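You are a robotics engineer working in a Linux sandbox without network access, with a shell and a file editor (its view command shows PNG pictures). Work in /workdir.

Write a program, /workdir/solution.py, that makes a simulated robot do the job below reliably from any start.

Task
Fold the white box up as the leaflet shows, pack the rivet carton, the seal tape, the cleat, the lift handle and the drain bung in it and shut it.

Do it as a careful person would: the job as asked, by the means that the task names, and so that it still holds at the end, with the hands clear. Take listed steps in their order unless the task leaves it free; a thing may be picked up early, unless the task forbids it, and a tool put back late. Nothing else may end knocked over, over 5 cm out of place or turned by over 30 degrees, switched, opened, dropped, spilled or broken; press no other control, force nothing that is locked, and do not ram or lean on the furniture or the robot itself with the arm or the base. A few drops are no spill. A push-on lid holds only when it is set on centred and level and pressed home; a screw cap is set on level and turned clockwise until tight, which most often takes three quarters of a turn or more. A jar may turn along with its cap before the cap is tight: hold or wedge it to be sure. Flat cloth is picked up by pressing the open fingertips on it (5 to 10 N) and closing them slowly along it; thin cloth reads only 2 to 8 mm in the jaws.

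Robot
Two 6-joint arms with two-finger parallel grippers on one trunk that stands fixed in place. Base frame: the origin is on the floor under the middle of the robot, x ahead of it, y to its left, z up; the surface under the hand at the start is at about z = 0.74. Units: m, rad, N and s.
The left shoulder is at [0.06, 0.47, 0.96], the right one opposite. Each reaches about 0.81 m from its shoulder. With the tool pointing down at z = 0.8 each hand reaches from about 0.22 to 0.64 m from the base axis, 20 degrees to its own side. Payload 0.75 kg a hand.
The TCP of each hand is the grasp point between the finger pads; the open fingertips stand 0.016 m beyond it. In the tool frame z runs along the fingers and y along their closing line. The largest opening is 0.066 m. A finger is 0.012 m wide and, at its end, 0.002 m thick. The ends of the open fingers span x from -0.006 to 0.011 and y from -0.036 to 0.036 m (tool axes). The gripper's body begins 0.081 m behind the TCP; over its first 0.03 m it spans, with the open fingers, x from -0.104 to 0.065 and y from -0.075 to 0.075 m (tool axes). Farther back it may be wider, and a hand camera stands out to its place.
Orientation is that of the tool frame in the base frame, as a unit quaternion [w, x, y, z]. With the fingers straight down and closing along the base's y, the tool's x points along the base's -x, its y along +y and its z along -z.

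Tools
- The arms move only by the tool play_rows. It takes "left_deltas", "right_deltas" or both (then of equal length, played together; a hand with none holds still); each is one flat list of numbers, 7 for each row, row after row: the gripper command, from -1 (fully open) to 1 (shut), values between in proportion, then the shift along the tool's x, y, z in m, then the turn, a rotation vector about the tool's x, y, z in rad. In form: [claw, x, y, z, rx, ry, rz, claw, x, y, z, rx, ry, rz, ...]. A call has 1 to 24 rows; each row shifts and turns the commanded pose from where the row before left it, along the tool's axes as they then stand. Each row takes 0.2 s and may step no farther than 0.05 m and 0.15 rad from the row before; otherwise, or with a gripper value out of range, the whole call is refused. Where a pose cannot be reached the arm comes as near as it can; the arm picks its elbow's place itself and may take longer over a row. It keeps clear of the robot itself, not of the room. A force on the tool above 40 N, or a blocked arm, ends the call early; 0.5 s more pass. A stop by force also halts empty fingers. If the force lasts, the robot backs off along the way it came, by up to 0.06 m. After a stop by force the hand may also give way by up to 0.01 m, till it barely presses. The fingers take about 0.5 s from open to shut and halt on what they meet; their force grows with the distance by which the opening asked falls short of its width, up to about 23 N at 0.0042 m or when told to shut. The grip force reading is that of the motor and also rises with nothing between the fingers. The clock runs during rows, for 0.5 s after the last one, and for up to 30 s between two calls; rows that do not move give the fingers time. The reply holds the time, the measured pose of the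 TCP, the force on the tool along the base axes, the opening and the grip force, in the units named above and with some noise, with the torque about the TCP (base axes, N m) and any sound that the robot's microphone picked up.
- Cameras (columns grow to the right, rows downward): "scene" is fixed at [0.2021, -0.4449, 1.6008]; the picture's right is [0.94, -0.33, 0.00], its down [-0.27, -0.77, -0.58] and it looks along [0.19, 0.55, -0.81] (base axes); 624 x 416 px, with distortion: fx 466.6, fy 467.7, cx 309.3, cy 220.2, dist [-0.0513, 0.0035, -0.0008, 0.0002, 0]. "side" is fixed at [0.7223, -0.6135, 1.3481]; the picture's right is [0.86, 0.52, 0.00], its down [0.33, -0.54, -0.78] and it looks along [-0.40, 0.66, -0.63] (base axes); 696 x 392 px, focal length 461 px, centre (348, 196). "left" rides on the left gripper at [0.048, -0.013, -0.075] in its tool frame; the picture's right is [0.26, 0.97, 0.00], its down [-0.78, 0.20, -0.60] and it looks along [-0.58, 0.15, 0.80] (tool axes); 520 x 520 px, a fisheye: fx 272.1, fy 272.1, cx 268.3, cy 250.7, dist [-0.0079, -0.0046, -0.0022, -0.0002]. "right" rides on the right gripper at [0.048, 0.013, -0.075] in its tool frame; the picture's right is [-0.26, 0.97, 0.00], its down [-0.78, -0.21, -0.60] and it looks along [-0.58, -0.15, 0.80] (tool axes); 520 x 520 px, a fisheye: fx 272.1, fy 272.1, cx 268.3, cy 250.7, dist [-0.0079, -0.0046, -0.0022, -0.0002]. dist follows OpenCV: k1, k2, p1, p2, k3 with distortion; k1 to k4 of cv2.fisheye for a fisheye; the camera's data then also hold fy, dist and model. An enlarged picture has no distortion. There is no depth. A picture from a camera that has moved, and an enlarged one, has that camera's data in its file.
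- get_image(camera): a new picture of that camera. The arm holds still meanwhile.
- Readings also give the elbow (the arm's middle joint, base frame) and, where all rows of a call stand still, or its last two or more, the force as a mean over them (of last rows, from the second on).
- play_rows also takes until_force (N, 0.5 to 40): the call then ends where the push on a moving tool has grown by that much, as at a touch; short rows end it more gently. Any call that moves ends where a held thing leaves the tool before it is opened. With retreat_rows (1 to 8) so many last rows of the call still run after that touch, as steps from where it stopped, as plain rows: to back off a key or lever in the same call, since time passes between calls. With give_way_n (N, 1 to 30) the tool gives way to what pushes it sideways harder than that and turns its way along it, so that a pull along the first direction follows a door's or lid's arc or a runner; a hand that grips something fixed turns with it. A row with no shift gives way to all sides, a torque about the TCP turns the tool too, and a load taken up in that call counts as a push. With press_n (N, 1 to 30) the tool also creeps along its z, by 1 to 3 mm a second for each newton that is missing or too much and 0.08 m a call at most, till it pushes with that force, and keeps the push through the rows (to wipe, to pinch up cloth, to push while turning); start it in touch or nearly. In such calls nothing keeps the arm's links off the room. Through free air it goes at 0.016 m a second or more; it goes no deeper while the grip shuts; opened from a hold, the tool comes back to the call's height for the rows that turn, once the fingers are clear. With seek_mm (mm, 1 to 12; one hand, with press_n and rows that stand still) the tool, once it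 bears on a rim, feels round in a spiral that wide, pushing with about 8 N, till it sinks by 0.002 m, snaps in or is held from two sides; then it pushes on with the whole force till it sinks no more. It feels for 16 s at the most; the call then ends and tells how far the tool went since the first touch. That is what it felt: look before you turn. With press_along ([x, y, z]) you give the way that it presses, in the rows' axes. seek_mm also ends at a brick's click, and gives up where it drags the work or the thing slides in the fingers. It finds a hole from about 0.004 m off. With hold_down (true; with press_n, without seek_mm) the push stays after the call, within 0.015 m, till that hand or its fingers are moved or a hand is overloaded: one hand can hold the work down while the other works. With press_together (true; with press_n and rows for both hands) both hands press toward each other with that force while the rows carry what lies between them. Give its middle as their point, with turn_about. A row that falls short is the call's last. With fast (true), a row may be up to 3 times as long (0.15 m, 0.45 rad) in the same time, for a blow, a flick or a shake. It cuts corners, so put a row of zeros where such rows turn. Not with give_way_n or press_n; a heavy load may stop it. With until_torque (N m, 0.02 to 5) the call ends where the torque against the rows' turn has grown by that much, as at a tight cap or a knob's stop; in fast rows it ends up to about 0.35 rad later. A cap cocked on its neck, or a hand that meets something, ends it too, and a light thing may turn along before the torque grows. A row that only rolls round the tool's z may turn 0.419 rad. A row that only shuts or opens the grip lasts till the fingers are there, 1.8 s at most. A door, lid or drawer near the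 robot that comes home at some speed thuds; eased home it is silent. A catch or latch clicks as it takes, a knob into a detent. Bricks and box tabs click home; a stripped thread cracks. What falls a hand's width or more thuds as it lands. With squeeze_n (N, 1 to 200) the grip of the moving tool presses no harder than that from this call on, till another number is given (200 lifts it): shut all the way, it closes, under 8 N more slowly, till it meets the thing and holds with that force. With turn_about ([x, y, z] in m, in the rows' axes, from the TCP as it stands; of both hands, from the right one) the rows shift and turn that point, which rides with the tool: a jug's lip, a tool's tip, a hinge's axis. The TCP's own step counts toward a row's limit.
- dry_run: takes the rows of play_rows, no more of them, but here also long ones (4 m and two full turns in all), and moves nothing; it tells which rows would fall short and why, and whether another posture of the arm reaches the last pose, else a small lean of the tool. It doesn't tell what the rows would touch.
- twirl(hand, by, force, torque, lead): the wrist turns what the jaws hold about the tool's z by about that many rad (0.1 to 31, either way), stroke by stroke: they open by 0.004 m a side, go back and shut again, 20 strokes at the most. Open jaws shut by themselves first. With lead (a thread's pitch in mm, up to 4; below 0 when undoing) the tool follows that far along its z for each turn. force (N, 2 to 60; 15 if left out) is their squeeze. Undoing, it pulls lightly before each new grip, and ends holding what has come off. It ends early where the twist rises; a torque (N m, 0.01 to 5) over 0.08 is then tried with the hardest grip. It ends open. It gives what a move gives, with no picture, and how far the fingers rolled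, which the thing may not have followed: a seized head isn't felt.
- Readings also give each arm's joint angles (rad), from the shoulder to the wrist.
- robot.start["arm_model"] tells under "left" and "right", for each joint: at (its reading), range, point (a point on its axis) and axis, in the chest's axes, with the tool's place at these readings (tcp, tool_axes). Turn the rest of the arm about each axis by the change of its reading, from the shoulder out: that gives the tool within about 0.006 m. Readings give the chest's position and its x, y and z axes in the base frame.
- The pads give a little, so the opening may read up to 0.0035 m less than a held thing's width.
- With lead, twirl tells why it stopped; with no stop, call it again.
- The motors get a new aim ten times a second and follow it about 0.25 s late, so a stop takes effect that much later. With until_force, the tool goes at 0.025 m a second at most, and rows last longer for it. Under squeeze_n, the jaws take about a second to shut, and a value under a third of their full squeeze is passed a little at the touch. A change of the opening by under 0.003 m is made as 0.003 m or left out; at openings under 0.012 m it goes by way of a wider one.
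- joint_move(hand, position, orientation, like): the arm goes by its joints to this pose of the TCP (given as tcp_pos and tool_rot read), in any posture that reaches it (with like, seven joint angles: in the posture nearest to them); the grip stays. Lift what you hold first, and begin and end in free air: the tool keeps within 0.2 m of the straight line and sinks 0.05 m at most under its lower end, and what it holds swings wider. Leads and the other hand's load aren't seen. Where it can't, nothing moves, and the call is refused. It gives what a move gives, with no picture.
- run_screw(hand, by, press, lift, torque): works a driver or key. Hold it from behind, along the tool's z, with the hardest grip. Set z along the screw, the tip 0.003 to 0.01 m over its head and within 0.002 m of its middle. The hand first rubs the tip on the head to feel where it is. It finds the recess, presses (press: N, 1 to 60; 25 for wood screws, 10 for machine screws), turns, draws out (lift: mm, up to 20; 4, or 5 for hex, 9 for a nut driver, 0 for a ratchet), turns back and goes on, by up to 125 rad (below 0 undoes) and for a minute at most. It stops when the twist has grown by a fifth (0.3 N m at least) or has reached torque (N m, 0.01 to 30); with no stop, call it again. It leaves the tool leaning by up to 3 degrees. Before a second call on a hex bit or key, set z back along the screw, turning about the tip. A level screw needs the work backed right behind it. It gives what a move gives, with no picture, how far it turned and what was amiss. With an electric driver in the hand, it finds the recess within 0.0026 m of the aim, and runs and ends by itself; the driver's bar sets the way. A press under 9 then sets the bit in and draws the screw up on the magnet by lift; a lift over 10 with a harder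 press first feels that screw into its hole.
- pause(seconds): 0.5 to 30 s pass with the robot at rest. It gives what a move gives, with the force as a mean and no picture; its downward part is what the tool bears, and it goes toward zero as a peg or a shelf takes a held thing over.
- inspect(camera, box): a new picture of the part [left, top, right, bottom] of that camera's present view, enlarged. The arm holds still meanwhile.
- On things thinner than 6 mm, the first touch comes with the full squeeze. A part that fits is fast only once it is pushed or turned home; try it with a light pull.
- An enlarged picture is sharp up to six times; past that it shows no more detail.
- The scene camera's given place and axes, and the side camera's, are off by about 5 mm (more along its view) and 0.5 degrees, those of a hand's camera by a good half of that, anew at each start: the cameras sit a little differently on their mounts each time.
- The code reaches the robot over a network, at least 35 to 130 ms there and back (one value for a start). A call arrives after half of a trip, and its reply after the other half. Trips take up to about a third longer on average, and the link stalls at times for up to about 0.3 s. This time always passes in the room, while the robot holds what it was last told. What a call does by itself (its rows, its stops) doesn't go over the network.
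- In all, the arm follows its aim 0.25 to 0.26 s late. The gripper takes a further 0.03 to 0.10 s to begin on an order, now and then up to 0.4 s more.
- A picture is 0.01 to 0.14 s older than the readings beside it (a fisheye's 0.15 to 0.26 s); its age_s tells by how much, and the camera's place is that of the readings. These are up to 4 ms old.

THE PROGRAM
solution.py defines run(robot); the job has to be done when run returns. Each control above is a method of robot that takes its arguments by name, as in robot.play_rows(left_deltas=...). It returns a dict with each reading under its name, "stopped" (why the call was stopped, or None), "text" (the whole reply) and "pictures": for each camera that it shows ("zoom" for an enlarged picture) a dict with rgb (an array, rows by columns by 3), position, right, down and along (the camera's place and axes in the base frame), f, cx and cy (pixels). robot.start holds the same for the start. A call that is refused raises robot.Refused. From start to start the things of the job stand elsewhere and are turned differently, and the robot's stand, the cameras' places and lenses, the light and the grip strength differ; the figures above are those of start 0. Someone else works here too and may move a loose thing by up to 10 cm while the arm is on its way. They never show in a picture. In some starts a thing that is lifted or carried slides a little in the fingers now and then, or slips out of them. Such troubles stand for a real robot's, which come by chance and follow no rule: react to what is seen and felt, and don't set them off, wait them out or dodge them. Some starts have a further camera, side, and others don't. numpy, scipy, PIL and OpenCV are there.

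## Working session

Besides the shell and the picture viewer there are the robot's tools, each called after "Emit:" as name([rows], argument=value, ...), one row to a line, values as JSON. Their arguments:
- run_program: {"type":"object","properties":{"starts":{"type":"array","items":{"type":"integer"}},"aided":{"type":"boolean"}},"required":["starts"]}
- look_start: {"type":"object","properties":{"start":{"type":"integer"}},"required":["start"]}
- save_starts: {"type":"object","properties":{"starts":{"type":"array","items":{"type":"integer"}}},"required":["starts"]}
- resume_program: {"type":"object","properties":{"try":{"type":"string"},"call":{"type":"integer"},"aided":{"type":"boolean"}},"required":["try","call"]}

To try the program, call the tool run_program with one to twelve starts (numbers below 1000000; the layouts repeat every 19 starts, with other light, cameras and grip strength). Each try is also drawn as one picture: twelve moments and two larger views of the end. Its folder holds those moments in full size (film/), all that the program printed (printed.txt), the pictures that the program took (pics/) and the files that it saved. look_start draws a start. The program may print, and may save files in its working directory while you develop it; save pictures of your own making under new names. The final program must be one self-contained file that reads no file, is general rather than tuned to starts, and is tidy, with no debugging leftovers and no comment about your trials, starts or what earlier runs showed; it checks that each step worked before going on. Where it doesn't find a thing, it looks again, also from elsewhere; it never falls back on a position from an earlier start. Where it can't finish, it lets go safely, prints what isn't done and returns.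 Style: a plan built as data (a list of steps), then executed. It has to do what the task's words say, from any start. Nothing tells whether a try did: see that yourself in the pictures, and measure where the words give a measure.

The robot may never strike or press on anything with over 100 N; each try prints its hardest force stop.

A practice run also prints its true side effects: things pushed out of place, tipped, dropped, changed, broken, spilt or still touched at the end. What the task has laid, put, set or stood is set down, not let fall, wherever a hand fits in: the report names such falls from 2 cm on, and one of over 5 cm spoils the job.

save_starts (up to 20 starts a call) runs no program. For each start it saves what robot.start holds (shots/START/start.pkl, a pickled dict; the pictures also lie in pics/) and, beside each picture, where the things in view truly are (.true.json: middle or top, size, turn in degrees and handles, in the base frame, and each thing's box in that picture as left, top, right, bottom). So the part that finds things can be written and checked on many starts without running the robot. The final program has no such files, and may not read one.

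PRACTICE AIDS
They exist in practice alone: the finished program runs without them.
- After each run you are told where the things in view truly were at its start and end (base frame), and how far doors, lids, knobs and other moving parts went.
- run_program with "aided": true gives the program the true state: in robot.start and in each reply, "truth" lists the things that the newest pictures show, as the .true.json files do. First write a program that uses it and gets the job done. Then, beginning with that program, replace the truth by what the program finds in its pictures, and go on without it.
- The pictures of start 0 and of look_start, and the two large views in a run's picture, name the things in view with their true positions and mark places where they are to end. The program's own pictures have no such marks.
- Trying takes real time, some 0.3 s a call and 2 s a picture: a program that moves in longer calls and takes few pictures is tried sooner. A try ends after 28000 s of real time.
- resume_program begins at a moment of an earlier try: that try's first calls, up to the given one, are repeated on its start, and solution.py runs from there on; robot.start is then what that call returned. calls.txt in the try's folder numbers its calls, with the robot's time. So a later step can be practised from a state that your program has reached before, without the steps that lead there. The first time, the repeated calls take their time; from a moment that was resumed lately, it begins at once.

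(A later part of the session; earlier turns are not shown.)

Emit:
run_program(starts=[410,427,414,392,393,396,397,398,399,400,401,403])

```text
start 410: the program ran to its end; ended at 1179 s after 577 calls; force stops 0; side effects: none; picture: runs/143_start410/film.png
truly, at the start (base frame, m): white box middle [0.436, 0.242, 0.741], turned 36.0 degrees; rivet carton middle [0.559, 0.044, 0.75], turned -89.0 degrees; white box inside top [0.435, 0.244, 0.743], turned 36.0 degrees; seal tape middle [0.622, -0.07, 0.749], turned -14.0 degrees; cleat middle [0.489, -0.026, 0.749], turned 74.0 degrees; lift handle middle [0.269, 0.052, 0.75], turned -88.0 degrees; drain bung middle [0.295, -0.041, 0.75], turned -7.0 degrees; white box left side middle [0.334, 0.168, 0.741], turned to 0.0 degrees (shut 90.0, open 0.0); white box left back ear middle [0.275, 0.249, 0.741], turned to 0.0 degrees (shut 90.0, open 0.0); lamp rocker middle [0.37, -0.23, 0.759], turned -87.0 degrees; white box back wall middle [0.376, 0.324, 0.741], turned to -0.0 degrees (shut 90.0, open 0.0); white box left front ear middle [0.395, 0.085, 0.741], turned to -0.0 degrees (shut 90.0, open 0.0); white box front wall middle [0.496, 0.161, 0.741], turned to -0.0 degrees (shut 90.0, open 0.0); white box wall top middle [0.512, 0.138, 0.741], turned to -0.0 degrees (shut 90.0, open 0.0); voltmeter middle [0.455, -0.245, 0.754], turned -86.0 degrees; lamp rocker middle [0.37, -0.286, 0.759], turned -94.0 degrees
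truly, at the end (base frame, m): white box middle [0.374, 0.209, 0.741], turned 7.0 degrees; rivet carton middle [0.403, 0.217, 0.753], turned 97.0 degrees; white box inside top [0.374, 0.211, 0.743], turned 7.0 degrees; seal tape middle [0.354, 0.18, 0.752], turned 3.0 degrees; cleat middle [0.309, 0.202, 0.752], turned 98.0 degrees; lift handle middle [0.438, 0.22, 0.753], turned -82.0 degrees; drain bung middle [0.349, 0.237, 0.753], turned 97.0 degrees; horn rocker middle [0.37, -0.398, 0.759], turned -92.0 degrees; lamp rocker middle [0.37, -0.342, 0.759], turned -88.0 degrees; lamp rocker middle [0.37, -0.286, 0.759], turned -94.0 degrees; white box left back ear middle [0.292, 0.273, 0.766], turned to 89.4 degrees (shut 90.0, open 0.0); white box back wall middle [0.365, 0.286, 0.766], turned to 87.6 degrees (shut 90.0, open 0.0); main switch grip middle [0.455, -0.388, 0.756], turned -96.0 degrees; lamp rocker middle [0.37, -0.23, 0.759], turned -87.0 degrees; power outlet barrel middle [0.455, -0.32, 0.76], turned -90.0 degrees; white box lid middle [0.373, 0.216, 0.788], turned to 94.6 degrees (shut 90.0, open 0.0)
truly, parts that move: white box left side turns from 90 (shut) to 0 (open) degrees: 0 at the start, 0 to 148.9 on the way, 89.7 at the end; white box left back ear turns from 90 (shut) to 0 (open) degrees: 0 at the start, -29.8 to 154.3 on the way, 89.4 at the end; white box back wall turns from 90 (shut) to 0 (open) degrees: -0 at the start, -1.1 to 90.5 on the way, 87.6 at the end; white box left front ear turns from 90 (shut) to 0 (open) degrees: -0 at the start, -29.4 to 153.6 on the way, 89.6 at the end; white box front wall turns from 90 (shut) to 0 (open) degrees: -0 at the start, -1.9 to 90.7 on the way, 89.4 at the end; white box wall top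 turns from 90 (shut) to 0 (open) degrees: -0 at the start, -0.1 to 97.3 on the way, 90.2 at the end; white box lid flap turns from 90 (shut) to 0 (open) degrees: 0 at the start, -12.3 to 115.7 on the way, 85.1 at the end; white box lid turns from 90 (shut) to 0 (open) degrees: 0 at the start, -2.8 to 94.6 on the way, 94.6 at the end
Done: find the blank and the things
Done: fold the far side up
Done: fold the near side up
Done: fold the near back ear in
Done: fold the far back ear in
Done: fold the far front ear in
Done: fold the near front ear in
Done: raise the front wall
Done: roll the inner wall over
Done: press the tabs home
Done: lift the lid off the table
Done: fold the far wing
Done: crease the far wing
Done: fold the near wing
Done: crease the near wing
Done: fold the flap
Done: bring the tray near the things
Done: pack the rivet carton
Done: pack the seal tape
Done: pack the cleat
Done: pack the lift handle
Done: pack the drain bung
Done: shut the lid
Done: take the hands away

start 427: the simulator could not run this start; take another

start 414: the program ran to its end; ended at 1035 s after 519 calls; force stops 0; side effects: none; picture: runs/143_start414/film.png
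truly, at the start (base frame, m): white box middle [0.329, 0.251, 0.741], turned 28.0 degrees; rivet carton middle [0.441, -0.058, 0.75], turned -123.0 degrees; white box inside top [0.328, 0.252, 0.743], turned 28.0 degrees; seal tape middle [0.401, -0.154, 0.749], turned -178.0 degrees; cleat middle [0.583, -0.077, 0.749], turned 124.0 degrees; lift handle middle [0.279, -0.141, 0.75], turned -32.0 degrees; drain bung middle [0.281, -0.037, 0.75], turned 15.0 degrees; white box front wall middle [0.376, 0.161, 0.741], turned to -0.0 degrees (shut 90.0, open 0.0); white box wall top middle [0.389, 0.136, 0.741], turned to -0.0 degrees (shut 90.0, open 0.0); white box inner wall middle [0.401, 0.112, 0.741], turned to -0.0 degrees (shut 90.0, open 0.0); white box right front ear middle [0.488, 0.219, 0.741], turned to -0.0 degrees (shut 90.0, open 0.0); white box left front ear middle [0.265, 0.101, 0.741], turned to -0.0 degrees (shut 90.0, open 0.0); white box right side middle [0.44, 0.309, 0.741], turned to 0.0 degrees (shut 90.0, open 0.0); leaflet middle [0.617, 0.235, 0.873], turned -85.0 degrees; white box left side middle [0.217, 0.192, 0.741], turned to 0.0 degrees (shut 90.0, open 0.0); white box back wall middle [0.281, 0.34, 0.741], turned to -0.0 degrees (shut 90.0, open 0.0)
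truly, at the end (base frame, m): white box middle [0.343, 0.093, 0.741], turned -9.0 degrees; rivet carton middle [0.372, 0.088, 0.753], turned -99.0 degrees; white box inside top [0.344, 0.095, 0.743], turned -9.0 degrees; seal tape middle [0.323, 0.08, 0.752], turned -100.0 degrees; cleat middle [0.281, 0.103, 0.752], turned 82.0 degrees; lift handle middle [0.409, 0.086, 0.753], turned -99.0 degrees; drain bung middle [0.327, 0.127, 0.76], turned 82.0 degrees; lamp rocker middle [0.32, -0.392, 0.759], turned -88.0 degrees; horn rocker middle [0.32, -0.448, 0.759], turned -92.0 degrees; lamp rocker middle [0.32, -0.336, 0.759], turned -94.0 degrees; lamp rocker middle [0.32, -0.28, 0.759], turned -87.0 degrees; power outlet barrel middle [0.405, -0.37, 0.76], turned -90.0 degrees; main switch grip middle [0.405, -0.438, 0.756], turned -96.0 degrees; voltmeter middle [0.405, -0.295, 0.754], turned -86.0 degrees; cube relay middle [0.48, -0.371, 0.758], turned -93.0 degrees; cube relay middle [0.48, -0.305, 0.758], turned -85.0 degrees
truly, parts that move: white box front wall turns from 90 (shut) to 0 (open) degrees: -0 at the start, -2.8 to 90.5 on the way, 89.4 at the end; white box wall top turns from 90 (shut) to 0 (open) degrees: -0 at the start, -0.1 to 97.3 on the way, 89.9 at the end; white box inner wall turns from 90 (shut) to 0 (open) degrees: -0 at the start, -0 to 110.5 on the way, 89.3 at the end; white box right front ear turns from 90 (shut) to 0 (open) degrees: -0 at the start, -39.4 to 154.2 on the way, 89.6 at the end; white box left front ear turns from 90 (shut) to 0 (open) degrees: -0 at the start, -33.2 to 152.1 on the way, 89.6 at the end; white box right side turns from 90 (shut) to 0 (open) degrees: 0 at the start, 0 to 151.6 on the way, 89.9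 at the end; white box left side turns from 90 (shut) to 0 (open) degrees: 0 at the start, 0 to 149.9 on the way, 89.7 at the end; white box back wall turns from 90 (shut) to 0 (open) degrees: -0 at the start, -1 to 90.5 on the way, 87.5 at the end
Done: find the blank and the things
Done: fold the far side up
Done: fold the near side up
Done: fold the near back ear in
Done: fold the far back ear in
Done: fold the far front ear in
Done: fold the near front ear in
Done: raise the front wall
Done: roll the inner wall over
Done: press the tabs home
Done: lift the lid off the table
Done: fold the far wing
Done: crease the far wing
Done: fold the near wing
Done: crease the near wing
Done: fold the flap
Done: bring the tray near the things
Done: pack the rivet carton
Done: pack the seal tape
Done: pack the cleat
Done: pack the lift handle
Done: pack the drain bung
Done: shut the lid
Done: take the hands away

start 392: the simulator could not run this start; take another

start 393: the program ran to its end; ended at 1010 s after 523 calls; force stops 0; side effects: none; picture: runs/143_start393/film.png
truly, at the start (base frame, m): white box middle [0.35, 0.149, 0.741], turned -11.0 degrees; rivet carton middle [0.335, -0.312, 0.75], turned -141.0 degrees; white box inside top [0.35, 0.151, 0.743], turned -11.0 degrees; seal tape middle [0.479, -0.23, 0.749], turned 99.0 degrees; cleat middle [0.541, -0.03, 0.749], turned -68.0 degrees; lift handle middle [0.427, -0.1, 0.75], turned 81.0 degrees; drain bung middle [0.326, -0.186, 0.75], turned -30.0 degrees; lamp rocker middle [0.32, -0.38, 0.759], turned -87.0 degrees; voltmeter middle [0.405, -0.395, 0.754], turned -86.0 degrees; lamp rocker middle [0.32, -0.436, 0.759], turned -94.0 degrees; cube relay middle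 [0.48, -0.405, 0.758], turned -85.0 degrees; power outlet barrel middle [0.405, -0.47, 0.76], turned -90.0 degrees; white box inner wall middle [0.321, -0.005, 0.741], turned to -0.0 degrees (shut 90.0, open 0.0); white box front wall middle [0.331, 0.049, 0.741], turned to -0.0 degrees (shut 90.0, open 0.0); white box wall top middle [0.326, 0.022, 0.741], turned to -0.0 degrees (shut 90.0, open 0.0); lamp rocker middle [0.32, -0.492, 0.759], turned -88.0 degrees
truly, at the end (base frame, m): white box middle [0.33, 0.061, 0.741], turned 1.0 degrees; rivet carton middle [0.36, 0.059, 0.753], turned -91.0 degrees; white box inside top [0.33, 0.063, 0.743], turned 1.0 degrees; seal tape middle [0.31, 0.035, 0.752], turned 145.0 degrees; cleat middle [0.266, 0.057, 0.752], turned -89.0 degrees; lift handle middle [0.396, 0.064, 0.753], turned 91.0 degrees; drain bung middle [0.309, 0.089, 0.753], turned 91.0 degrees; lamp rocker middle [0.32, -0.38, 0.759], turned -87.0 degrees; lamp rocker middle [0.32, -0.436, 0.759], turned -94.0 degrees; lamp rocker middle [0.32, -0.492, 0.759], turned -88.0 degrees; voltmeter middle [0.405, -0.395, 0.754], turned -86.0 degrees; power outlet barrel middle [0.405, -0.47, 0.76], turned -90.0 degrees; horn rocker middle [0.32, -0.548, 0.759], turned -92.0 degrees; main switch grip middle [0.405, -0.538, 0.756], turned -96.0 degrees; cube relay middle [0.48, -0.405, 0.758], turned -85.0 degrees; cube relay middle [0.48, -0.471, 0.758], turned -93.0 degrees
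truly, parts that move: white box inner wall turns from 90 (shut) to 0 (open) degrees: -0 at the start, -0 to 110.1 on the way, 90.4 at the end; white box front wall turns from 90 (shut) to 0 (open) degrees: -0 at the start, -3.3 to 90.5 on the way, 89.4 at the end; white box wall top turns from 90 (shut) to 0 (open) degrees: -0 at the start, -0.1 to 97.1 on the way, 88.8 at the end; white box left lid wing turns from 90 (shut) to 0 (open) degrees: 0 at the start, 0 to 166 on the way, 94.8 at the end; white box back wall turns from 90 (shut) to 0 (open) degrees: -0 at the start, -1 to 90.5 on the way, 87.5 at the end; white box lid turns from 90 (shut) to 0 (open) degrees: 0 at the start, -7.6 to 93.5 on the way, 93.5 at the end; white box left back ear turns from 90 (shut) to 0 (open) degrees: 0 at the start, -27.8 to 154.5 on the way, 86.3 at the end; white box right back ear turns from 90 (shut) to 0 (open) degrees: 0 at the start, -28.2 to 154.1 on the way, 90.1 at the end
Done: find the blank and the things
Done: fold the far side up
Done: fold the near side up
Done: fold the near back ear in
Done: fold the far back ear in
Done: fold the far front ear in
Done: fold the near front ear in
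Done: raise the front wall
Done: roll the inner wall over
Done: press the tabs home
Done: lift the lid off the table
Done: fold the far wing
Done: crease the far wing
Done: fold the near wing
Done: crease the near wing
Done: fold the flap
Done: bring the tray near the things
Done: pack the rivet carton
Done: pack the seal tape
Done: pack the cleat
Done: pack the lift handle
Done: pack the drain bung
Done: shut the lid
Done: take the hands away

start 396: the program ran to its end; ended at 1095 s after 559 calls; force stops 0; side effects: none; picture: runs/143_start396/film.png
truly, at the start (base frame, m): white box middle [0.38, 0.1, 0.741], turned -15.0 degrees; rivet carton middle [0.636, -0.178, 0.75], turned 83.0 degrees; white box inside top [0.38, 0.102, 0.743], turned -15.0 degrees; seal tape middle [0.312, -0.163, 0.749], turned -89.0 degrees; cleat middle [0.502, -0.126, 0.749], turned 120.0 degrees; lift handle middle [0.607, -0.09, 0.75], turned 157.0 degrees; drain bung middle [0.421, -0.116, 0.75], turned 7.0 degrees; white box left side middle [0.258, 0.132, 0.741], turned to 0.0 degrees (shut 90.0, open 0.0); white box back wall middle [0.406, 0.198, 0.741], turned to -0.0 degrees (shut 90.0, open 0.0); white box front wall middle [0.354, 0.002, 0.741], turned to -0.0 degrees (shut 90.0, open 0.0); white box left back ear middle [0.284, 0.23, 0.741], turned to 0.0 degrees (shut 90.0, open 0.0); white box left front ear middle [0.232, 0.033, 0.741], turned to -0.0 degrees (shut 90.0, open 0.0); white box wall top middle [0.347, -0.025, 0.741], turned to -0.0 degrees (shut 90.0, open 0.0); lamp rocker middle [0.37, -0.33, 0.759], turned -87.0 degrees; white box inner wall middle [0.34, -0.051, 0.741], turned to -0.0 degrees (shut 90.0, open 0.0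); white box right side middle [0.502, 0.068, 0.741], turned to 0.0 degrees (shut 90.0, open 0.0)
truly, at the end (base frame, m): white box middle [0.345, 0.075, 0.741], turned -10.0 degrees; rivet carton middle [0.375, 0.065, 0.753], turned 79.0 degrees; white box inside top [0.345, 0.076, 0.743], turned -10.0 degrees; seal tape middle [0.317, 0.052, 0.752], turned 55.0 degrees; cleat middle [0.28, 0.085, 0.752], turned 80.0 degrees; lift handle middle [0.413, 0.062, 0.753], turned -100.0 degrees; lamp rocker middle [0.37, -0.386, 0.759], turned -94.0 degrees; lamp rocker middle [0.37, -0.442, 0.759], turned -88.0 degrees; lamp rocker middle [0.37, -0.33, 0.759], turned -87.0 degrees; horn rocker middle [0.37, -0.498, 0.759], turned -92.0 degrees; power outlet barrel middle [0.455, -0.42, 0.76], turned -90.0 degrees; voltmeter middle [0.455, -0.345, 0.754], turned -86.0 degrees; main switch grip middle [0.455, -0.488, 0.756], turned -96.0 degrees; cube relay middle [0.53, -0.421, 0.758], turned -93.0 degrees; cube relay middle [0.53, -0.355, 0.758], turned -85.0 degrees; white box left back ear middle [0.285, 0.16, 0.766], turned to 89.4 degrees (shut 90.0, open 0.0)
truly, parts that move: white box left side turns from 90 (shut) to 0 (open) degrees: 0 at the start, 0 to 149.6 on the way, 89.8 at the end; white box back wall turns from 90 (shut) to 0 (open) degrees: -0 at the start, -1 to 90.5 on the way, 87.5 at the end; white box front wall turns from 90 (shut) to 0 (open) degrees: -0 at the start, -4.2 to 90.5 on the way, 89.4 at the end; white box left back ear turns from 90 (shut) to 0 (open) degrees: 0 at the start, -32.2 to 155 on the way, 89.4 at the end; white box left front ear turns from 90 (shut) to 0 (open) degrees: -0 at the start, -31.8 to 152.8 on the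 way, 89.6 at the end; white box wall top turns from 90 (shut) to 0 (open) degrees: -0 at the start, -0.1 to 97.2 on the way, 90.3 at the end; white box inner wall turns from 90 (shut) to 0 (open) degrees: -0 at the start, -0 to 109.6 on the way, 88.8 at the end; white box right side turns from 90 (shut) to 0 (open) degrees: 0 at the start, 0 to 147.4 on the way, 89.8 at the end
Done: find the blank and the things
Done: fold the far side up
Done: fold the near side up
Done: fold the near back ear in
Done: fold the far back ear in
Done: fold the far front ear in
Done: fold the near front ear in
Done: raise the front wall
Done: roll the inner wall over
Done: press the tabs home
Done: lift the lid off the table
Done: fold the far wing
Done: crease the far wing
Done: fold the near wing
Done: crease the near wing
Done: fold the flap
Done: bring the tray near the things
Done: pack the rivet carton
Done: pack the seal tape
Done: pack the cleat
Done: pack the lift handle
Done: pack the drain bung
Done: shut the lid
Done: take the hands away

start 397: the program ran to its end; ended at 1031 s after 503 calls; force stops 0; side effects: none; picture: runs/143_start397/film.png
truly, at the start (base frame, m): white box middle [0.331, 0.182, 0.741], turned 34.0 degrees; rivet carton middle [0.511, -0.04, 0.75], turned 90.0 degrees; white box inside top [0.33, 0.183, 0.743], turned 34.0 degrees; seal tape middle [0.504, -0.235, 0.749], turned 27.0 degrees; cleat middle [0.569, -0.125, 0.749], turned 178.0 degrees; lift handle middle [0.417, -0.062, 0.75], turned 60.0 degrees; drain bung middle [0.411, -0.205, 0.75], turned -23.0 degrees; white box front wall middle [0.387, 0.098, 0.741], turned to -0.0 degrees (shut 90.0, open 0.0); white box wall top middle [0.403, 0.074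, 0.741], turned to -0.0 degrees (shut 90.0, open 0.0); white box left side middle [0.226, 0.111, 0.741], turned to 0.0 degrees (shut 90.0, open 0.0); white box left front ear middle [0.283, 0.026, 0.741], turned to -0.0 degrees (shut 90.0, open 0.0); white box inner wall middle [0.418, 0.052, 0.741], turned to -0.0 degrees (shut 90.0, open 0.0); white box back wall middle [0.275, 0.266, 0.741], turned to -0.0 degrees (shut 90.0, open 0.0); white box right side middle [0.436, 0.252, 0.741], turned to 0.0 degrees (shut 90.0, open 0.0); white box right front ear middle [0.493, 0.167, 0.741], turned to -0.0 degrees (shut 90.0, open 0.0); white box left back ear middle [0.17, 0.195, 0.741], turned to 0.0 degrees (shut 90.0, open 0.0)
truly, at the end (base frame, m): white box middle [0.352, 0.103, 0.741], turned -9.0 degrees; rivet carton middle [0.38, 0.094, 0.753], turned 81.0 degrees; white box inside top [0.352, 0.105, 0.743], turned -9.0 degrees; cleat middle [0.287, 0.119, 0.752], turned -99.0 degrees; lift handle middle [0.42, 0.091, 0.753], turned 81.0 degrees; drain bung middle [0.336, 0.134, 0.753], turned 81.0 degrees; lamp rocker middle [0.32, -0.386, 0.759], turned -94.0 degrees; lamp rocker middle [0.32, -0.442, 0.759], turned -88.0 degrees; lamp rocker middle [0.32, -0.33, 0.759], turned -87.0 degrees; horn rocker middle [0.32, -0.498, 0.759], turned -92.0 degrees; power outlet barrel middle [0.405, -0.42, 0.76], turned -90.0 degrees; voltmeter middle [0.405, -0.345, 0.754], turned -86.0 degrees; main switch grip middle [0.405, -0.488, 0.756], turned -96.0 degrees; cube relay middle [0.48, -0.421, 0.758], turned -93.0 degrees; cube relay middle [0.48, -0.355, 0.758], turned -85.0 degrees; white box left back ear middle [0.29, 0.188, 0.766], turned to 89.4 degrees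 (shut 90.0, open 0.0)
truly, parts that move: white box front wall turns from 90 (shut) to 0 (open) degrees: -0 at the start, -2.2 to 90.5 on the way, 89.4 at the end; white box wall top turns from 90 (shut) to 0 (open) degrees: -0 at the start, -0.1 to 97.5 on the way, 91.6 at the end; white box left side turns from 90 (shut) to 0 (open) degrees: 0 at the start, 0 to 151.3 on the way, 89.6 at the end; white box left front ear turns from 90 (shut) to 0 (open) degrees: -0 at the start, -38.4 to 153 on the way, 89.6 at the end; white box inner wall turns from 90 (shut) to 0 (open) degrees: -0 at the start, -0 to 109 on the way, 87.6 at the end; white box back wall turns from 90 (shut) to 0 (open) degrees: -0 at the start, -1 to 90.5 on the way, 87.5 at the end; white box right side turns from 90 (shut) to 0 (open) degrees: 0 at the start, -0.2 to 154.6 on the way, 90.1 at the end; white box right front ear turns from 90 (shut) to 0 (open) degrees: -0 at the start, -49.7 to 151.5 on the way, 89.6 at the end
Done: find the blank and the things
Done: fold the far side up
Done: fold the near side up
Done: fold the near back ear in
Done: fold the far back ear in
Done: fold the far front ear in
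Done: fold the near front ear in
Done: raise the front wall
Done: roll the inner wall over
Done: press the tabs home
Done: lift the lid off the table
Done: fold the far wing
Done: crease the far wing
Done: fold the near wing
Done: crease the near wing
Done: fold the flap
Done: bring the tray near the things
Done: pack the rivet carton
Done: pack the seal tape
Done: pack the cleat
Done: pack the lift handle
Done: pack the drain bung
Done: shut the lid
Done: take the hands away

start 398: the simulator could not run this start; take another

start 399: the program ran to its end; ended at 1062 s after 511 calls; force stops 0; side effects: none; picture: runs/143_start399/film.png
truly, at the start (base frame, m): white box middle [0.323, 0.141, 0.741], turned -16.0 degrees; rivet carton middle [0.587, -0.137, 0.75], turned -1.0 degrees; white box inside top [0.323, 0.143, 0.743], turned -16.0 degrees; seal tape middle [0.674, -0.138, 0.749], turned 147.0 degrees; cleat middle [0.443, -0.148, 0.749], turned -155.0 degrees; lift handle middle [0.492, -0.263, 0.75], turned 152.0 degrees; drain bung middle [0.324, -0.156, 0.75], turned 24.0 degrees; white box front wall middle [0.294, 0.044, 0.741], turned to -0.0 degrees (shut 90.0, open 0.0); white box wall top middle [0.287, 0.017, 0.741], turned to -0.0 degrees (shut 90.0, open 0.0); white box left side middle [0.202, 0.177, 0.741], turned to 0.0 degrees (shut 90.0, open 0.0); white box left front ear middle [0.173, 0.078, 0.741], turned to -0.0 degrees (shut 90.0, open 0.0); white box inner wall middle [0.279, -0.009, 0.741], turned to -0.0 degrees (shut 90.0, open 0.0); lamp rocker middle [0.37, -0.33, 0.759], turned -87.0 degrees; white box back wall middle [0.351, 0.238, 0.741], turned to -0.0 degrees (shut 90.0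, open 0.0); white box right side middle [0.444, 0.106, 0.741], turned to 0.0 degrees (shut 90.0, open 0.0); white box right front ear middle [0.415, 0.008, 0.741], turned to -0.0 degrees (shut 90.0, open 0.0)
truly, at the end (base frame, m): white box middle [0.345, 0.078, 0.741], turned -10.0 degrees; white box inside top [0.346, 0.08, 0.743], turned -10.0 degrees; seal tape middle [0.316, 0.057, 0.752], turned 155.0 degrees; cleat middle [0.284, 0.089, 0.752], turned -100.0 degrees; lift handle middle [0.412, 0.066, 0.753], turned 81.0 degrees; drain bung middle [0.331, 0.112, 0.753], turned 80.0 degrees; lamp rocker middle [0.37, -0.386, 0.759], turned -94.0 degrees; lamp rocker middle [0.37, -0.442, 0.759], turned -88.0 degrees; lamp rocker middle [0.37, -0.33, 0.759], turned -87.0 degrees; horn rocker middle [0.37, -0.498, 0.759], turned -92.0 degrees; power outlet barrel middle [0.455, -0.42, 0.76], turned -90.0 degrees; voltmeter middle [0.455, -0.345, 0.754], turned -86.0 degrees; main switch grip middle [0.455, -0.488, 0.756], turned -96.0 degrees; cube relay middle [0.53, -0.421, 0.758], turned -93.0 degrees; cube relay middle [0.53, -0.355, 0.758], turned -85.0 degrees; white box left back ear middle [0.285, 0.164, 0.766], turned to 89.4 degrees (shut 90.0, open 0.0)
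truly, parts that move: white box front wall turns from 90 (shut) to 0 (open) degrees: -0 at the start, -1.3 to 90.6 on the way, 89.4 at the end; white box wall top turns from 90 (shut) to 0 (open) degrees: -0 at the start, -0.1 to 97.3 on the way, 86.8 at the end; white box left side turns from 90 (shut) to 0 (open) degrees: 0 at the start, 0 to 148.9 on the way, 89.7 at the end; white box left front ear turns from 90 (shut) to 0 (open) degrees: -0 at the start, -29.3 to 154.6 on the way, 89.6 at the end; white box inner wall turns from 90 (shut) to 0 (open) degrees: -0 at the start, -0 to 109.7 on the way, 92.3 at the end; white box back wall turns from 90 (shut) to 0 (open) degrees: -0 at the start, -1.1 to 90.5 on the way, 87.5 at the end; white box right side turns from 90 (shut) to 0 (open) degrees: 0 at the start, 0 to 146.8 on the way, 89.8 at the end; white box right front ear turns from 90 (shut) to 0 (open) degrees: -0 at the start, -24.2 to 151.3 on the way, 89.6 at the end
Done: find the blank and the things
Done: fold the far side up
Done: fold the near side up
Done: fold the near back ear in
Done: fold the far back ear in
Done: fold the far front ear in
Done: fold the near front ear in
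Done: raise the front wall
Done: roll the inner wall over
Done: press the tabs home
Done: lift the lid off the table
Done: fold the far wing
Done: crease the far wing
Done: fold the near wing
Done: crease the near wing
Done: fold the flap
Done: bring the tray near the things
Done: pack the rivet carton
Done: pack the seal tape
Done: pack the cleat
Done: pack the lift handle
Done: pack the drain bung
Done: shut the lid
Done: take the hands away

start 400: the program ran to its end; ended at 1016 s after 507 calls; force stops 0; side effects: none; picture: runs/143_start400/film.png
truly, at the start (base frame, m): white box middle [0.31, 0.175, 0.741], turned -1.0 degrees; rivet carton middle [0.394, -0.08, 0.75], turned -134.0 degrees; white box inside top [0.31, 0.177, 0.743], turned -1.0 degrees; seal tape middle [0.524, -0.23, 0.749], turned -107.0 degrees; cleat middle [0.368, -0.257, 0.749], turned 150.0 degrees; lift handle middle [0.513, -0.061, 0.75], turned 115.0 degrees; drain bung middle [0.295, -0.109, 0.75], turned 32.0 degrees; white box front wall middle [0.308, 0.074, 0.741], turned to -0.0 degrees (shut 90.0, open 0.0); white box wall top middle [0.307, 0.046, 0.741], turned to -0.0 degrees (shut 90.0, open 0.0); white box inner wall middle [0.307, 0.019, 0.741], turned to -0.0 degrees (shut 90.0, open 0.0); white box left front ear middle [0.182, 0.075, 0.741], turned to -0.0 degrees (shut 90.0, open 0.0); white box left side middle [0.183, 0.178, 0.741], turned to 0.0 degrees (shut 90.0, open 0.0); white box right front ear middle [0.434, 0.071, 0.741], turned to -0.0 degrees (shut 90.0, open 0.0); white box right side middle [0.436, 0.173, 0.741], turned to 0.0 degrees (shut 90.0, open 0.0); lamp rocker middle [0.37, -0.33, 0.759], turned -87.0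 degrees; white box back wall middle [0.311, 0.277, 0.741], turned to -0.0 degrees (shut 90.0, open 0.0)
truly, at the end (base frame, m): white box middle [0.34, 0.085, 0.741], turned -7.0 degrees; white box inside top [0.34, 0.087, 0.743], turned -7.0 degrees; seal tape middle [0.315, 0.064, 0.752], turned -69.0 degrees; lift handle middle [0.409, 0.077, 0.753], turned 82.0 degrees; drain bung middle [0.322, 0.122, 0.753], turned 83.0 degrees; lamp rocker middle [0.37, -0.386, 0.759], turned -94.0 degrees; lamp rocker middle [0.37, -0.442, 0.759], turned -88.0 degrees; lamp rocker middle [0.37, -0.33, 0.759], turned -87.0 degrees; horn rocker middle [0.37, -0.498, 0.759], turned -92.0 degrees; power outlet barrel middle [0.455, -0.42, 0.76], turned -90.0 degrees; voltmeter middle [0.455, -0.345, 0.754], turned -86.0 degrees; main switch grip middle [0.455, -0.488, 0.756], turned -96.0 degrees; cube relay middle [0.53, -0.421, 0.758], turned -93.0 degrees; cube relay middle [0.53, -0.355, 0.758], turned -85.0 degrees; white box left back ear middle [0.276, 0.167, 0.766], turned to 89.4 degrees (shut 90.0, open 0.0); white box back wall middle [0.35, 0.162, 0.766], turned to 87.5 degrees (shut 90.0, open 0.0)
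truly, parts that move: white box front wall turns from 90 (shut) to 0 (open) degrees: -0 at the start, -2.7 to 90.6 on the way, 89.4 at the end; white box wall top turns from 90 (shut) to 0 (open) degrees: -0 at the start, -0.1 to 97.4 on the way, 91.1 at the end; white box inner wall turns from 90 (shut) to 0 (open) degrees: -0 at the start, -0 to 111.1 on the way, 88 at the end; white box left front ear turns from 90 (shut) to 0 (open) degrees: -0 at the start, -29 to 153.3 on the way, 89.6 at the end; white box left side turns from 90 (shut) to 0 (open) degrees: 0 at the start, 0 to 148.8 on the way, 89.8 at the end; white box right front ear turns from 90 (shut) to 0 (open) degrees: -0 at the start, -28.7 to 153.3 on the way, 89.6 at the end; white box right side turns from 90 (shut) to 0 (open) degrees: 0 at the start, 0 to 148.6 on the way, 90 at the end; white box back wall turns from 90 (shut) to 0 (open) degrees: -0 at the start, -1.1 to 90.5 on the way, 87.5 at the end
Done: find the blank and the things
Done: fold the far side up
Done: fold the near side up
Done: fold the near back ear in
Done: fold the far back ear in
Done: fold the far front ear in
Done: fold the near front ear in
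Done: raise the front wall
Done: roll the inner wall over
Done: press the tabs home
Done: lift the lid off the table
Done: fold the far wing
Done: crease the far wing
Done: fold the near wing
Done: crease the near wing
Done: fold the flap
Done: bring the tray near the things
Done: pack the rivet carton
Done: pack the seal tape
Done: pack the cleat
Done: pack the lift handle
Done: pack the drain bung
Done: shut the lid
Done: take the hands away

start 401: the program ran to its end; ended at 1093 s after 527 calls; force stops 0; side effects: none; picture: runs/143_start401/film.png
truly, at the start (base frame, m): white box middle [0.385, 0.121, 0.741], turned -11.0 degrees; rivet carton middle [0.479, -0.116, 0.75], turned 160.0 degrees; white box inside top [0.386, 0.123, 0.743], turned -11.0 degrees; seal tape middle [0.472, -0.257, 0.749], turned -120.0 degrees; cleat middle [0.575, -0.063, 0.749], turned 158.0 degrees; lift handle middle [0.625, -0.219, 0.75], turned -1.0 degrees; drain bung middle [0.357, -0.17, 0.75], turned 26.0 degrees; white box inner wall middle [0.356, -0.033, 0.741], turned to -0.0 degrees (shut 90.0, open 0.0); lamp rocker middle [0.37, -0.33, 0.759], turned -87.0 degrees; white box left front ear middle [0.242, 0.044, 0.741], turned to -0.0 degrees (shut 90.0, open 0.0); white box left side middle [0.261, 0.145, 0.741], turned to 0.0 degrees (shut 90.0, open 0.0); white box wall top middle [0.361, -0.006, 0.741], turned to -0.0 degrees (shut 90.0, open 0.0); white box front wall middle [0.366, 0.022, 0.741], turned to -0.0 degrees (shut 90.0, open 0.0); lamp rocker middle [0.37, -0.386, 0.759], turned -94.0 degrees; white box left back ear middle [0.28, 0.244, 0.741], turned to 0.0 degrees (shut 90.0, open 0.0); voltmeter middle [0.455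, -0.345, 0.754], turned -86.0 degrees
truly, at the end (base frame, m): white box middle [0.351, 0.071, 0.741], turned -12.0 degrees; rivet carton middle [0.385, 0.066, 0.753], turned -102.0 degrees; white box inside top [0.352, 0.073, 0.743], turned -12.0 degrees; seal tape middle [0.328, 0.048, 0.752], turned -81.0 degrees; cleat middle [0.288, 0.08, 0.752], turned -101.0 degrees; lift handle middle [0.418, 0.053, 0.753], turned 79.0 degrees; drain bung middle [0.336, 0.102, 0.753], turned 78.0 degrees; lamp rocker middle [0.37, -0.386, 0.759], turned -94.0 degrees; lamp rocker middle [0.37, -0.442, 0.759], turned -88.0 degrees; lamp rocker middle [0.37, -0.33, 0.759], turned -87.0 degrees; horn rocker middle [0.37, -0.498, 0.759], turned -92.0 degrees; power outlet barrel middle [0.455, -0.42, 0.76], turned -90.0 degrees; voltmeter middle [0.455, -0.345, 0.754], turned -86.0 degrees; main switch grip middle [0.455, -0.488, 0.756], turned -96.0 degrees; cube relay middle [0.53, -0.421, 0.758], turned -93.0 degrees; cube relay middle [0.53, -0.355, 0.758], turned -85.0 degrees
truly, parts that move: white box inner wall turns from 90 (shut) to 0 (open) degrees: -0 at the start, -0 to 110.8 on the way, 89.2 at the end; white box left front ear turns from 90 (shut) to 0 (open) degrees: -0 at the start, -26.3 to 152.9 on the way, 89.6 at the end; white box left side turns from 90 (shut) to 0 (open) degrees: 0 at the start, 0 to 147.6 on the way, 89.1 at the end; white box wall top turns from 90 (shut) to 0 (open) degrees: -0 at the start, -0.1 to 97.3 on the way, 89.9 at the end; white box front wall turns from 90 (shut) to 0 (open) degrees: -0 at the start, -2.2 to 90.5 on the way, 89.4 at the end; white box left back ear turns from 90 (shut) to 0 (open) degrees: 0 at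 the start, -26.7 to 155.6 on the way, 86.9 at the end; white box left lid wing turns from 90 (shut) to 0 (open) degrees: 0 at the start, 0 to 163.7 on the way, 91.8 at the end; white box lid flap turns from 90 (shut) to 0 (open) degrees: 0 at the start, -17 to 117.4 on the way, 85.2 at the end
Done: find the blank and the things
Done: fold the far side up
Done: fold the near side up
Done: fold the near back ear in
Done: fold the far back ear in
Done: fold the far front ear in
Done: fold the near front ear in
Done: raise the front wall
Done: roll the inner wall over
Done: press the tabs home
Done: lift the lid off the table
Done: fold the far wing
Done: crease the far wing
Done: fold the near wing
Done: crease the near wing
Done: fold the flap
Done: bring the tray near the things
Done: pack the rivet carton
Done: pack the seal tape
Done: pack the cleat
Done: pack the lift handle
Done: pack the drain bung
Done: shut the lid
Done: take the hands away

start 403: the program ran to its end; ended at 1065 s after 531 calls; force stops 0; side effects: none; picture: runs/143_start403/film.png
truly, at the start (base frame, m): white box middle [0.484, 0.214, 0.741], turned 4.0 degrees; rivet carton middle [0.32, -0.048, 0.75], turned 129.0 degrees; white box inside top [0.484, 0.215, 0.743], turned 4.0 degrees; seal tape middle [0.55, -0.033, 0.749], turned 18.0 degrees; cleat middle [0.442, -0.042, 0.749], turned 28.0 degrees; lift handle middle [0.537, -0.129, 0.75], turned 99.0 degrees; drain bung middle [0.435, -0.125, 0.75], turned -22.0 degrees; lamp rocker middle [0.37, -0.23, 0.759], turned -87.0 degrees; lamp rocker middle [0.37, -0.286, 0.759], turned -94.0 degrees; voltmeter middle [0.455, -0.245, 0.754], turned -86.0 degrees; white box left front ear middle [0.365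, 0.103, 0.741], turned to -0.0 degrees (shut 90.0, open 0.0); white box left side middle [0.358, 0.205, 0.741], turned to 0.0 degrees (shut 90.0, open 0.0); power outlet barrel middle [0.455, -0.32, 0.76], turned -90.0 degrees; lamp rocker middle [0.37, -0.342, 0.759], turned -88.0 degrees; cube relay middle [0.53, -0.255, 0.758], turned -85.0 degrees; cube relay middle [0.53, -0.321, 0.758], turned -93.0 degrees
truly, at the end (base frame, m): white box middle [0.371, 0.123, 0.741], turned 0.0 degrees; white box inside top [0.371, 0.125, 0.743], turned 0.0 degrees; seal tape middle [0.348, 0.097, 0.752], turned 60.0 degrees; cleat middle [0.307, 0.121, 0.752], turned 90.0 degrees; lift handle middle [0.44, 0.124, 0.753], turned -90.0 degrees; horn rocker middle [0.37, -0.398, 0.759], turned -92.0 degrees; lamp rocker middle [0.37, -0.342, 0.759], turned -88.0 degrees; lamp rocker middle [0.37, -0.286, 0.759], turned -94.0 degrees; main switch grip middle [0.455, -0.388, 0.756], turned -96.0 degrees; lamp rocker middle [0.37, -0.23, 0.759], turned -87.0 degrees; power outlet barrel middle [0.455, -0.32, 0.76], turned -90.0 degrees; white box left back ear middle [0.297, 0.198, 0.766], turned to 89.4 degrees (shut 90.0, open 0.0); voltmeter middle [0.455, -0.245, 0.754], turned -86.0 degrees; white box back wall middle [0.371, 0.201, 0.766], turned to 87.5 degrees (shut 90.0, open 0.0); cube relay middle [0.53, -0.321, 0.758], turned -93.0 degrees; white box lid middle [0.371, 0.131, 0.789], turned to 93.3 degrees (shut 90.0, open 0.0)
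truly, parts that move: white box left front ear turns from 90 (shut) to 0 (open) degrees: -0 at the start, -25.7 to 153.7 on the way, 89.6 at the end; white box left side turns from 90 (shut) to 0 (open) degrees: 0 at the start, 0 to 147.4 on the way, 89.5 at the end; white box left lid wing turns from 90 (shut) to 0 (open) degrees: 0 at the start, 0 to 164.4 on the way, 93.8 at the end; white box left back ear turns from 90 (shut) to 0 (open) degrees: 0 at the start, -26 to 154.5 on the way, 89.4 at the end; white box back wall turns from 90 (shut) to 0 (open) degrees: -0 at the start, -1 to 90.5 on the way, 87.5 at the end; white box lid turns from 90 (shut) to 0 (open) degrees: 0 at the start, -8.6 to 93.3 on the way, 93.3 at the end; white box lid flap turns from 90 (shut) to 0 (open) degrees: 0 at the start, -14 to 117 on the way, 86.3 at the end; white box right back ear turns from 90 (shut) to 0 (open) degrees: 0 at the start, -26.4 to 154.1 on the way, 90.1 at the end
Done: find the blank and the things
Done: fold the far side up
Done: fold the near side up
Done: fold the near back ear in
Done: fold the far back ear in
Done: fold the far front ear in
Done: fold the near front ear in
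Done: raise the front wall
Done: roll the inner wall over
Done: press the tabs home
Done: lift the lid off the table
Done: fold the far wing
Done: crease the far wing
Done: fold the near wing
Done: crease the near wing
Done: fold the flap
Done: bring the tray near the things
Done: pack the rivet carton
Done: pack the seal tape
Done: pack the cleat
Done: pack the lift handle
Done: pack the drain bung
Done: shut the lid
Done: take the hands away
```

```bash
cd /workdir; ls -d runs/143_*; for s in 427 392 398; do echo == $s; ls runs/143_start$s 2>/dev/null | head; tail -3 runs/143_start$s/printed.txt 2>/dev/null; tail -2 runs/143_start$s/calls.txt 2>/dev/null | cut -c1-200; ls runs/143_start$s/pics 2>/dev/null | tail -3; done; free -g; df -h /workdir /tmp; nproc
F=""; for s in 410 414 393 396 397 399 400 401 403; do F="$F $(ls runs/143_start$s/pics/*_right.png | tail -1)"; done; python3 dev/mont.py 3 480 $F
```

```text
runs/143_start392
runs/143_start393
runs/143_start396
runs/143_start397
runs/143_start398
runs/143_start399
runs/143_start400
runs/143_start401
runs/143_start403
runs/143_start410
runs/143_start414
runs/143_start427
== 427
pics
printed.txt
solution.py
050_right.png
052_right.json
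052_right.png
== 392
pics
printed.txt
solution.py
047_right.png
049_right.json
049_right.png
== 398
pics
printed.txt
solution.py
Done: find the blank and the things
049_right.png
051_right.json
051_right.png
               total        used        free      shared  buff/cache   available
Mem:               3           0           3           0           0           3
Swap:              0           0           0
Filesystem      Size  Used Avail Use% Mounted on
/dev/vda        252G   15G   68G  18% /
/dev/vda        252G   15G   68G  18% /
2
```

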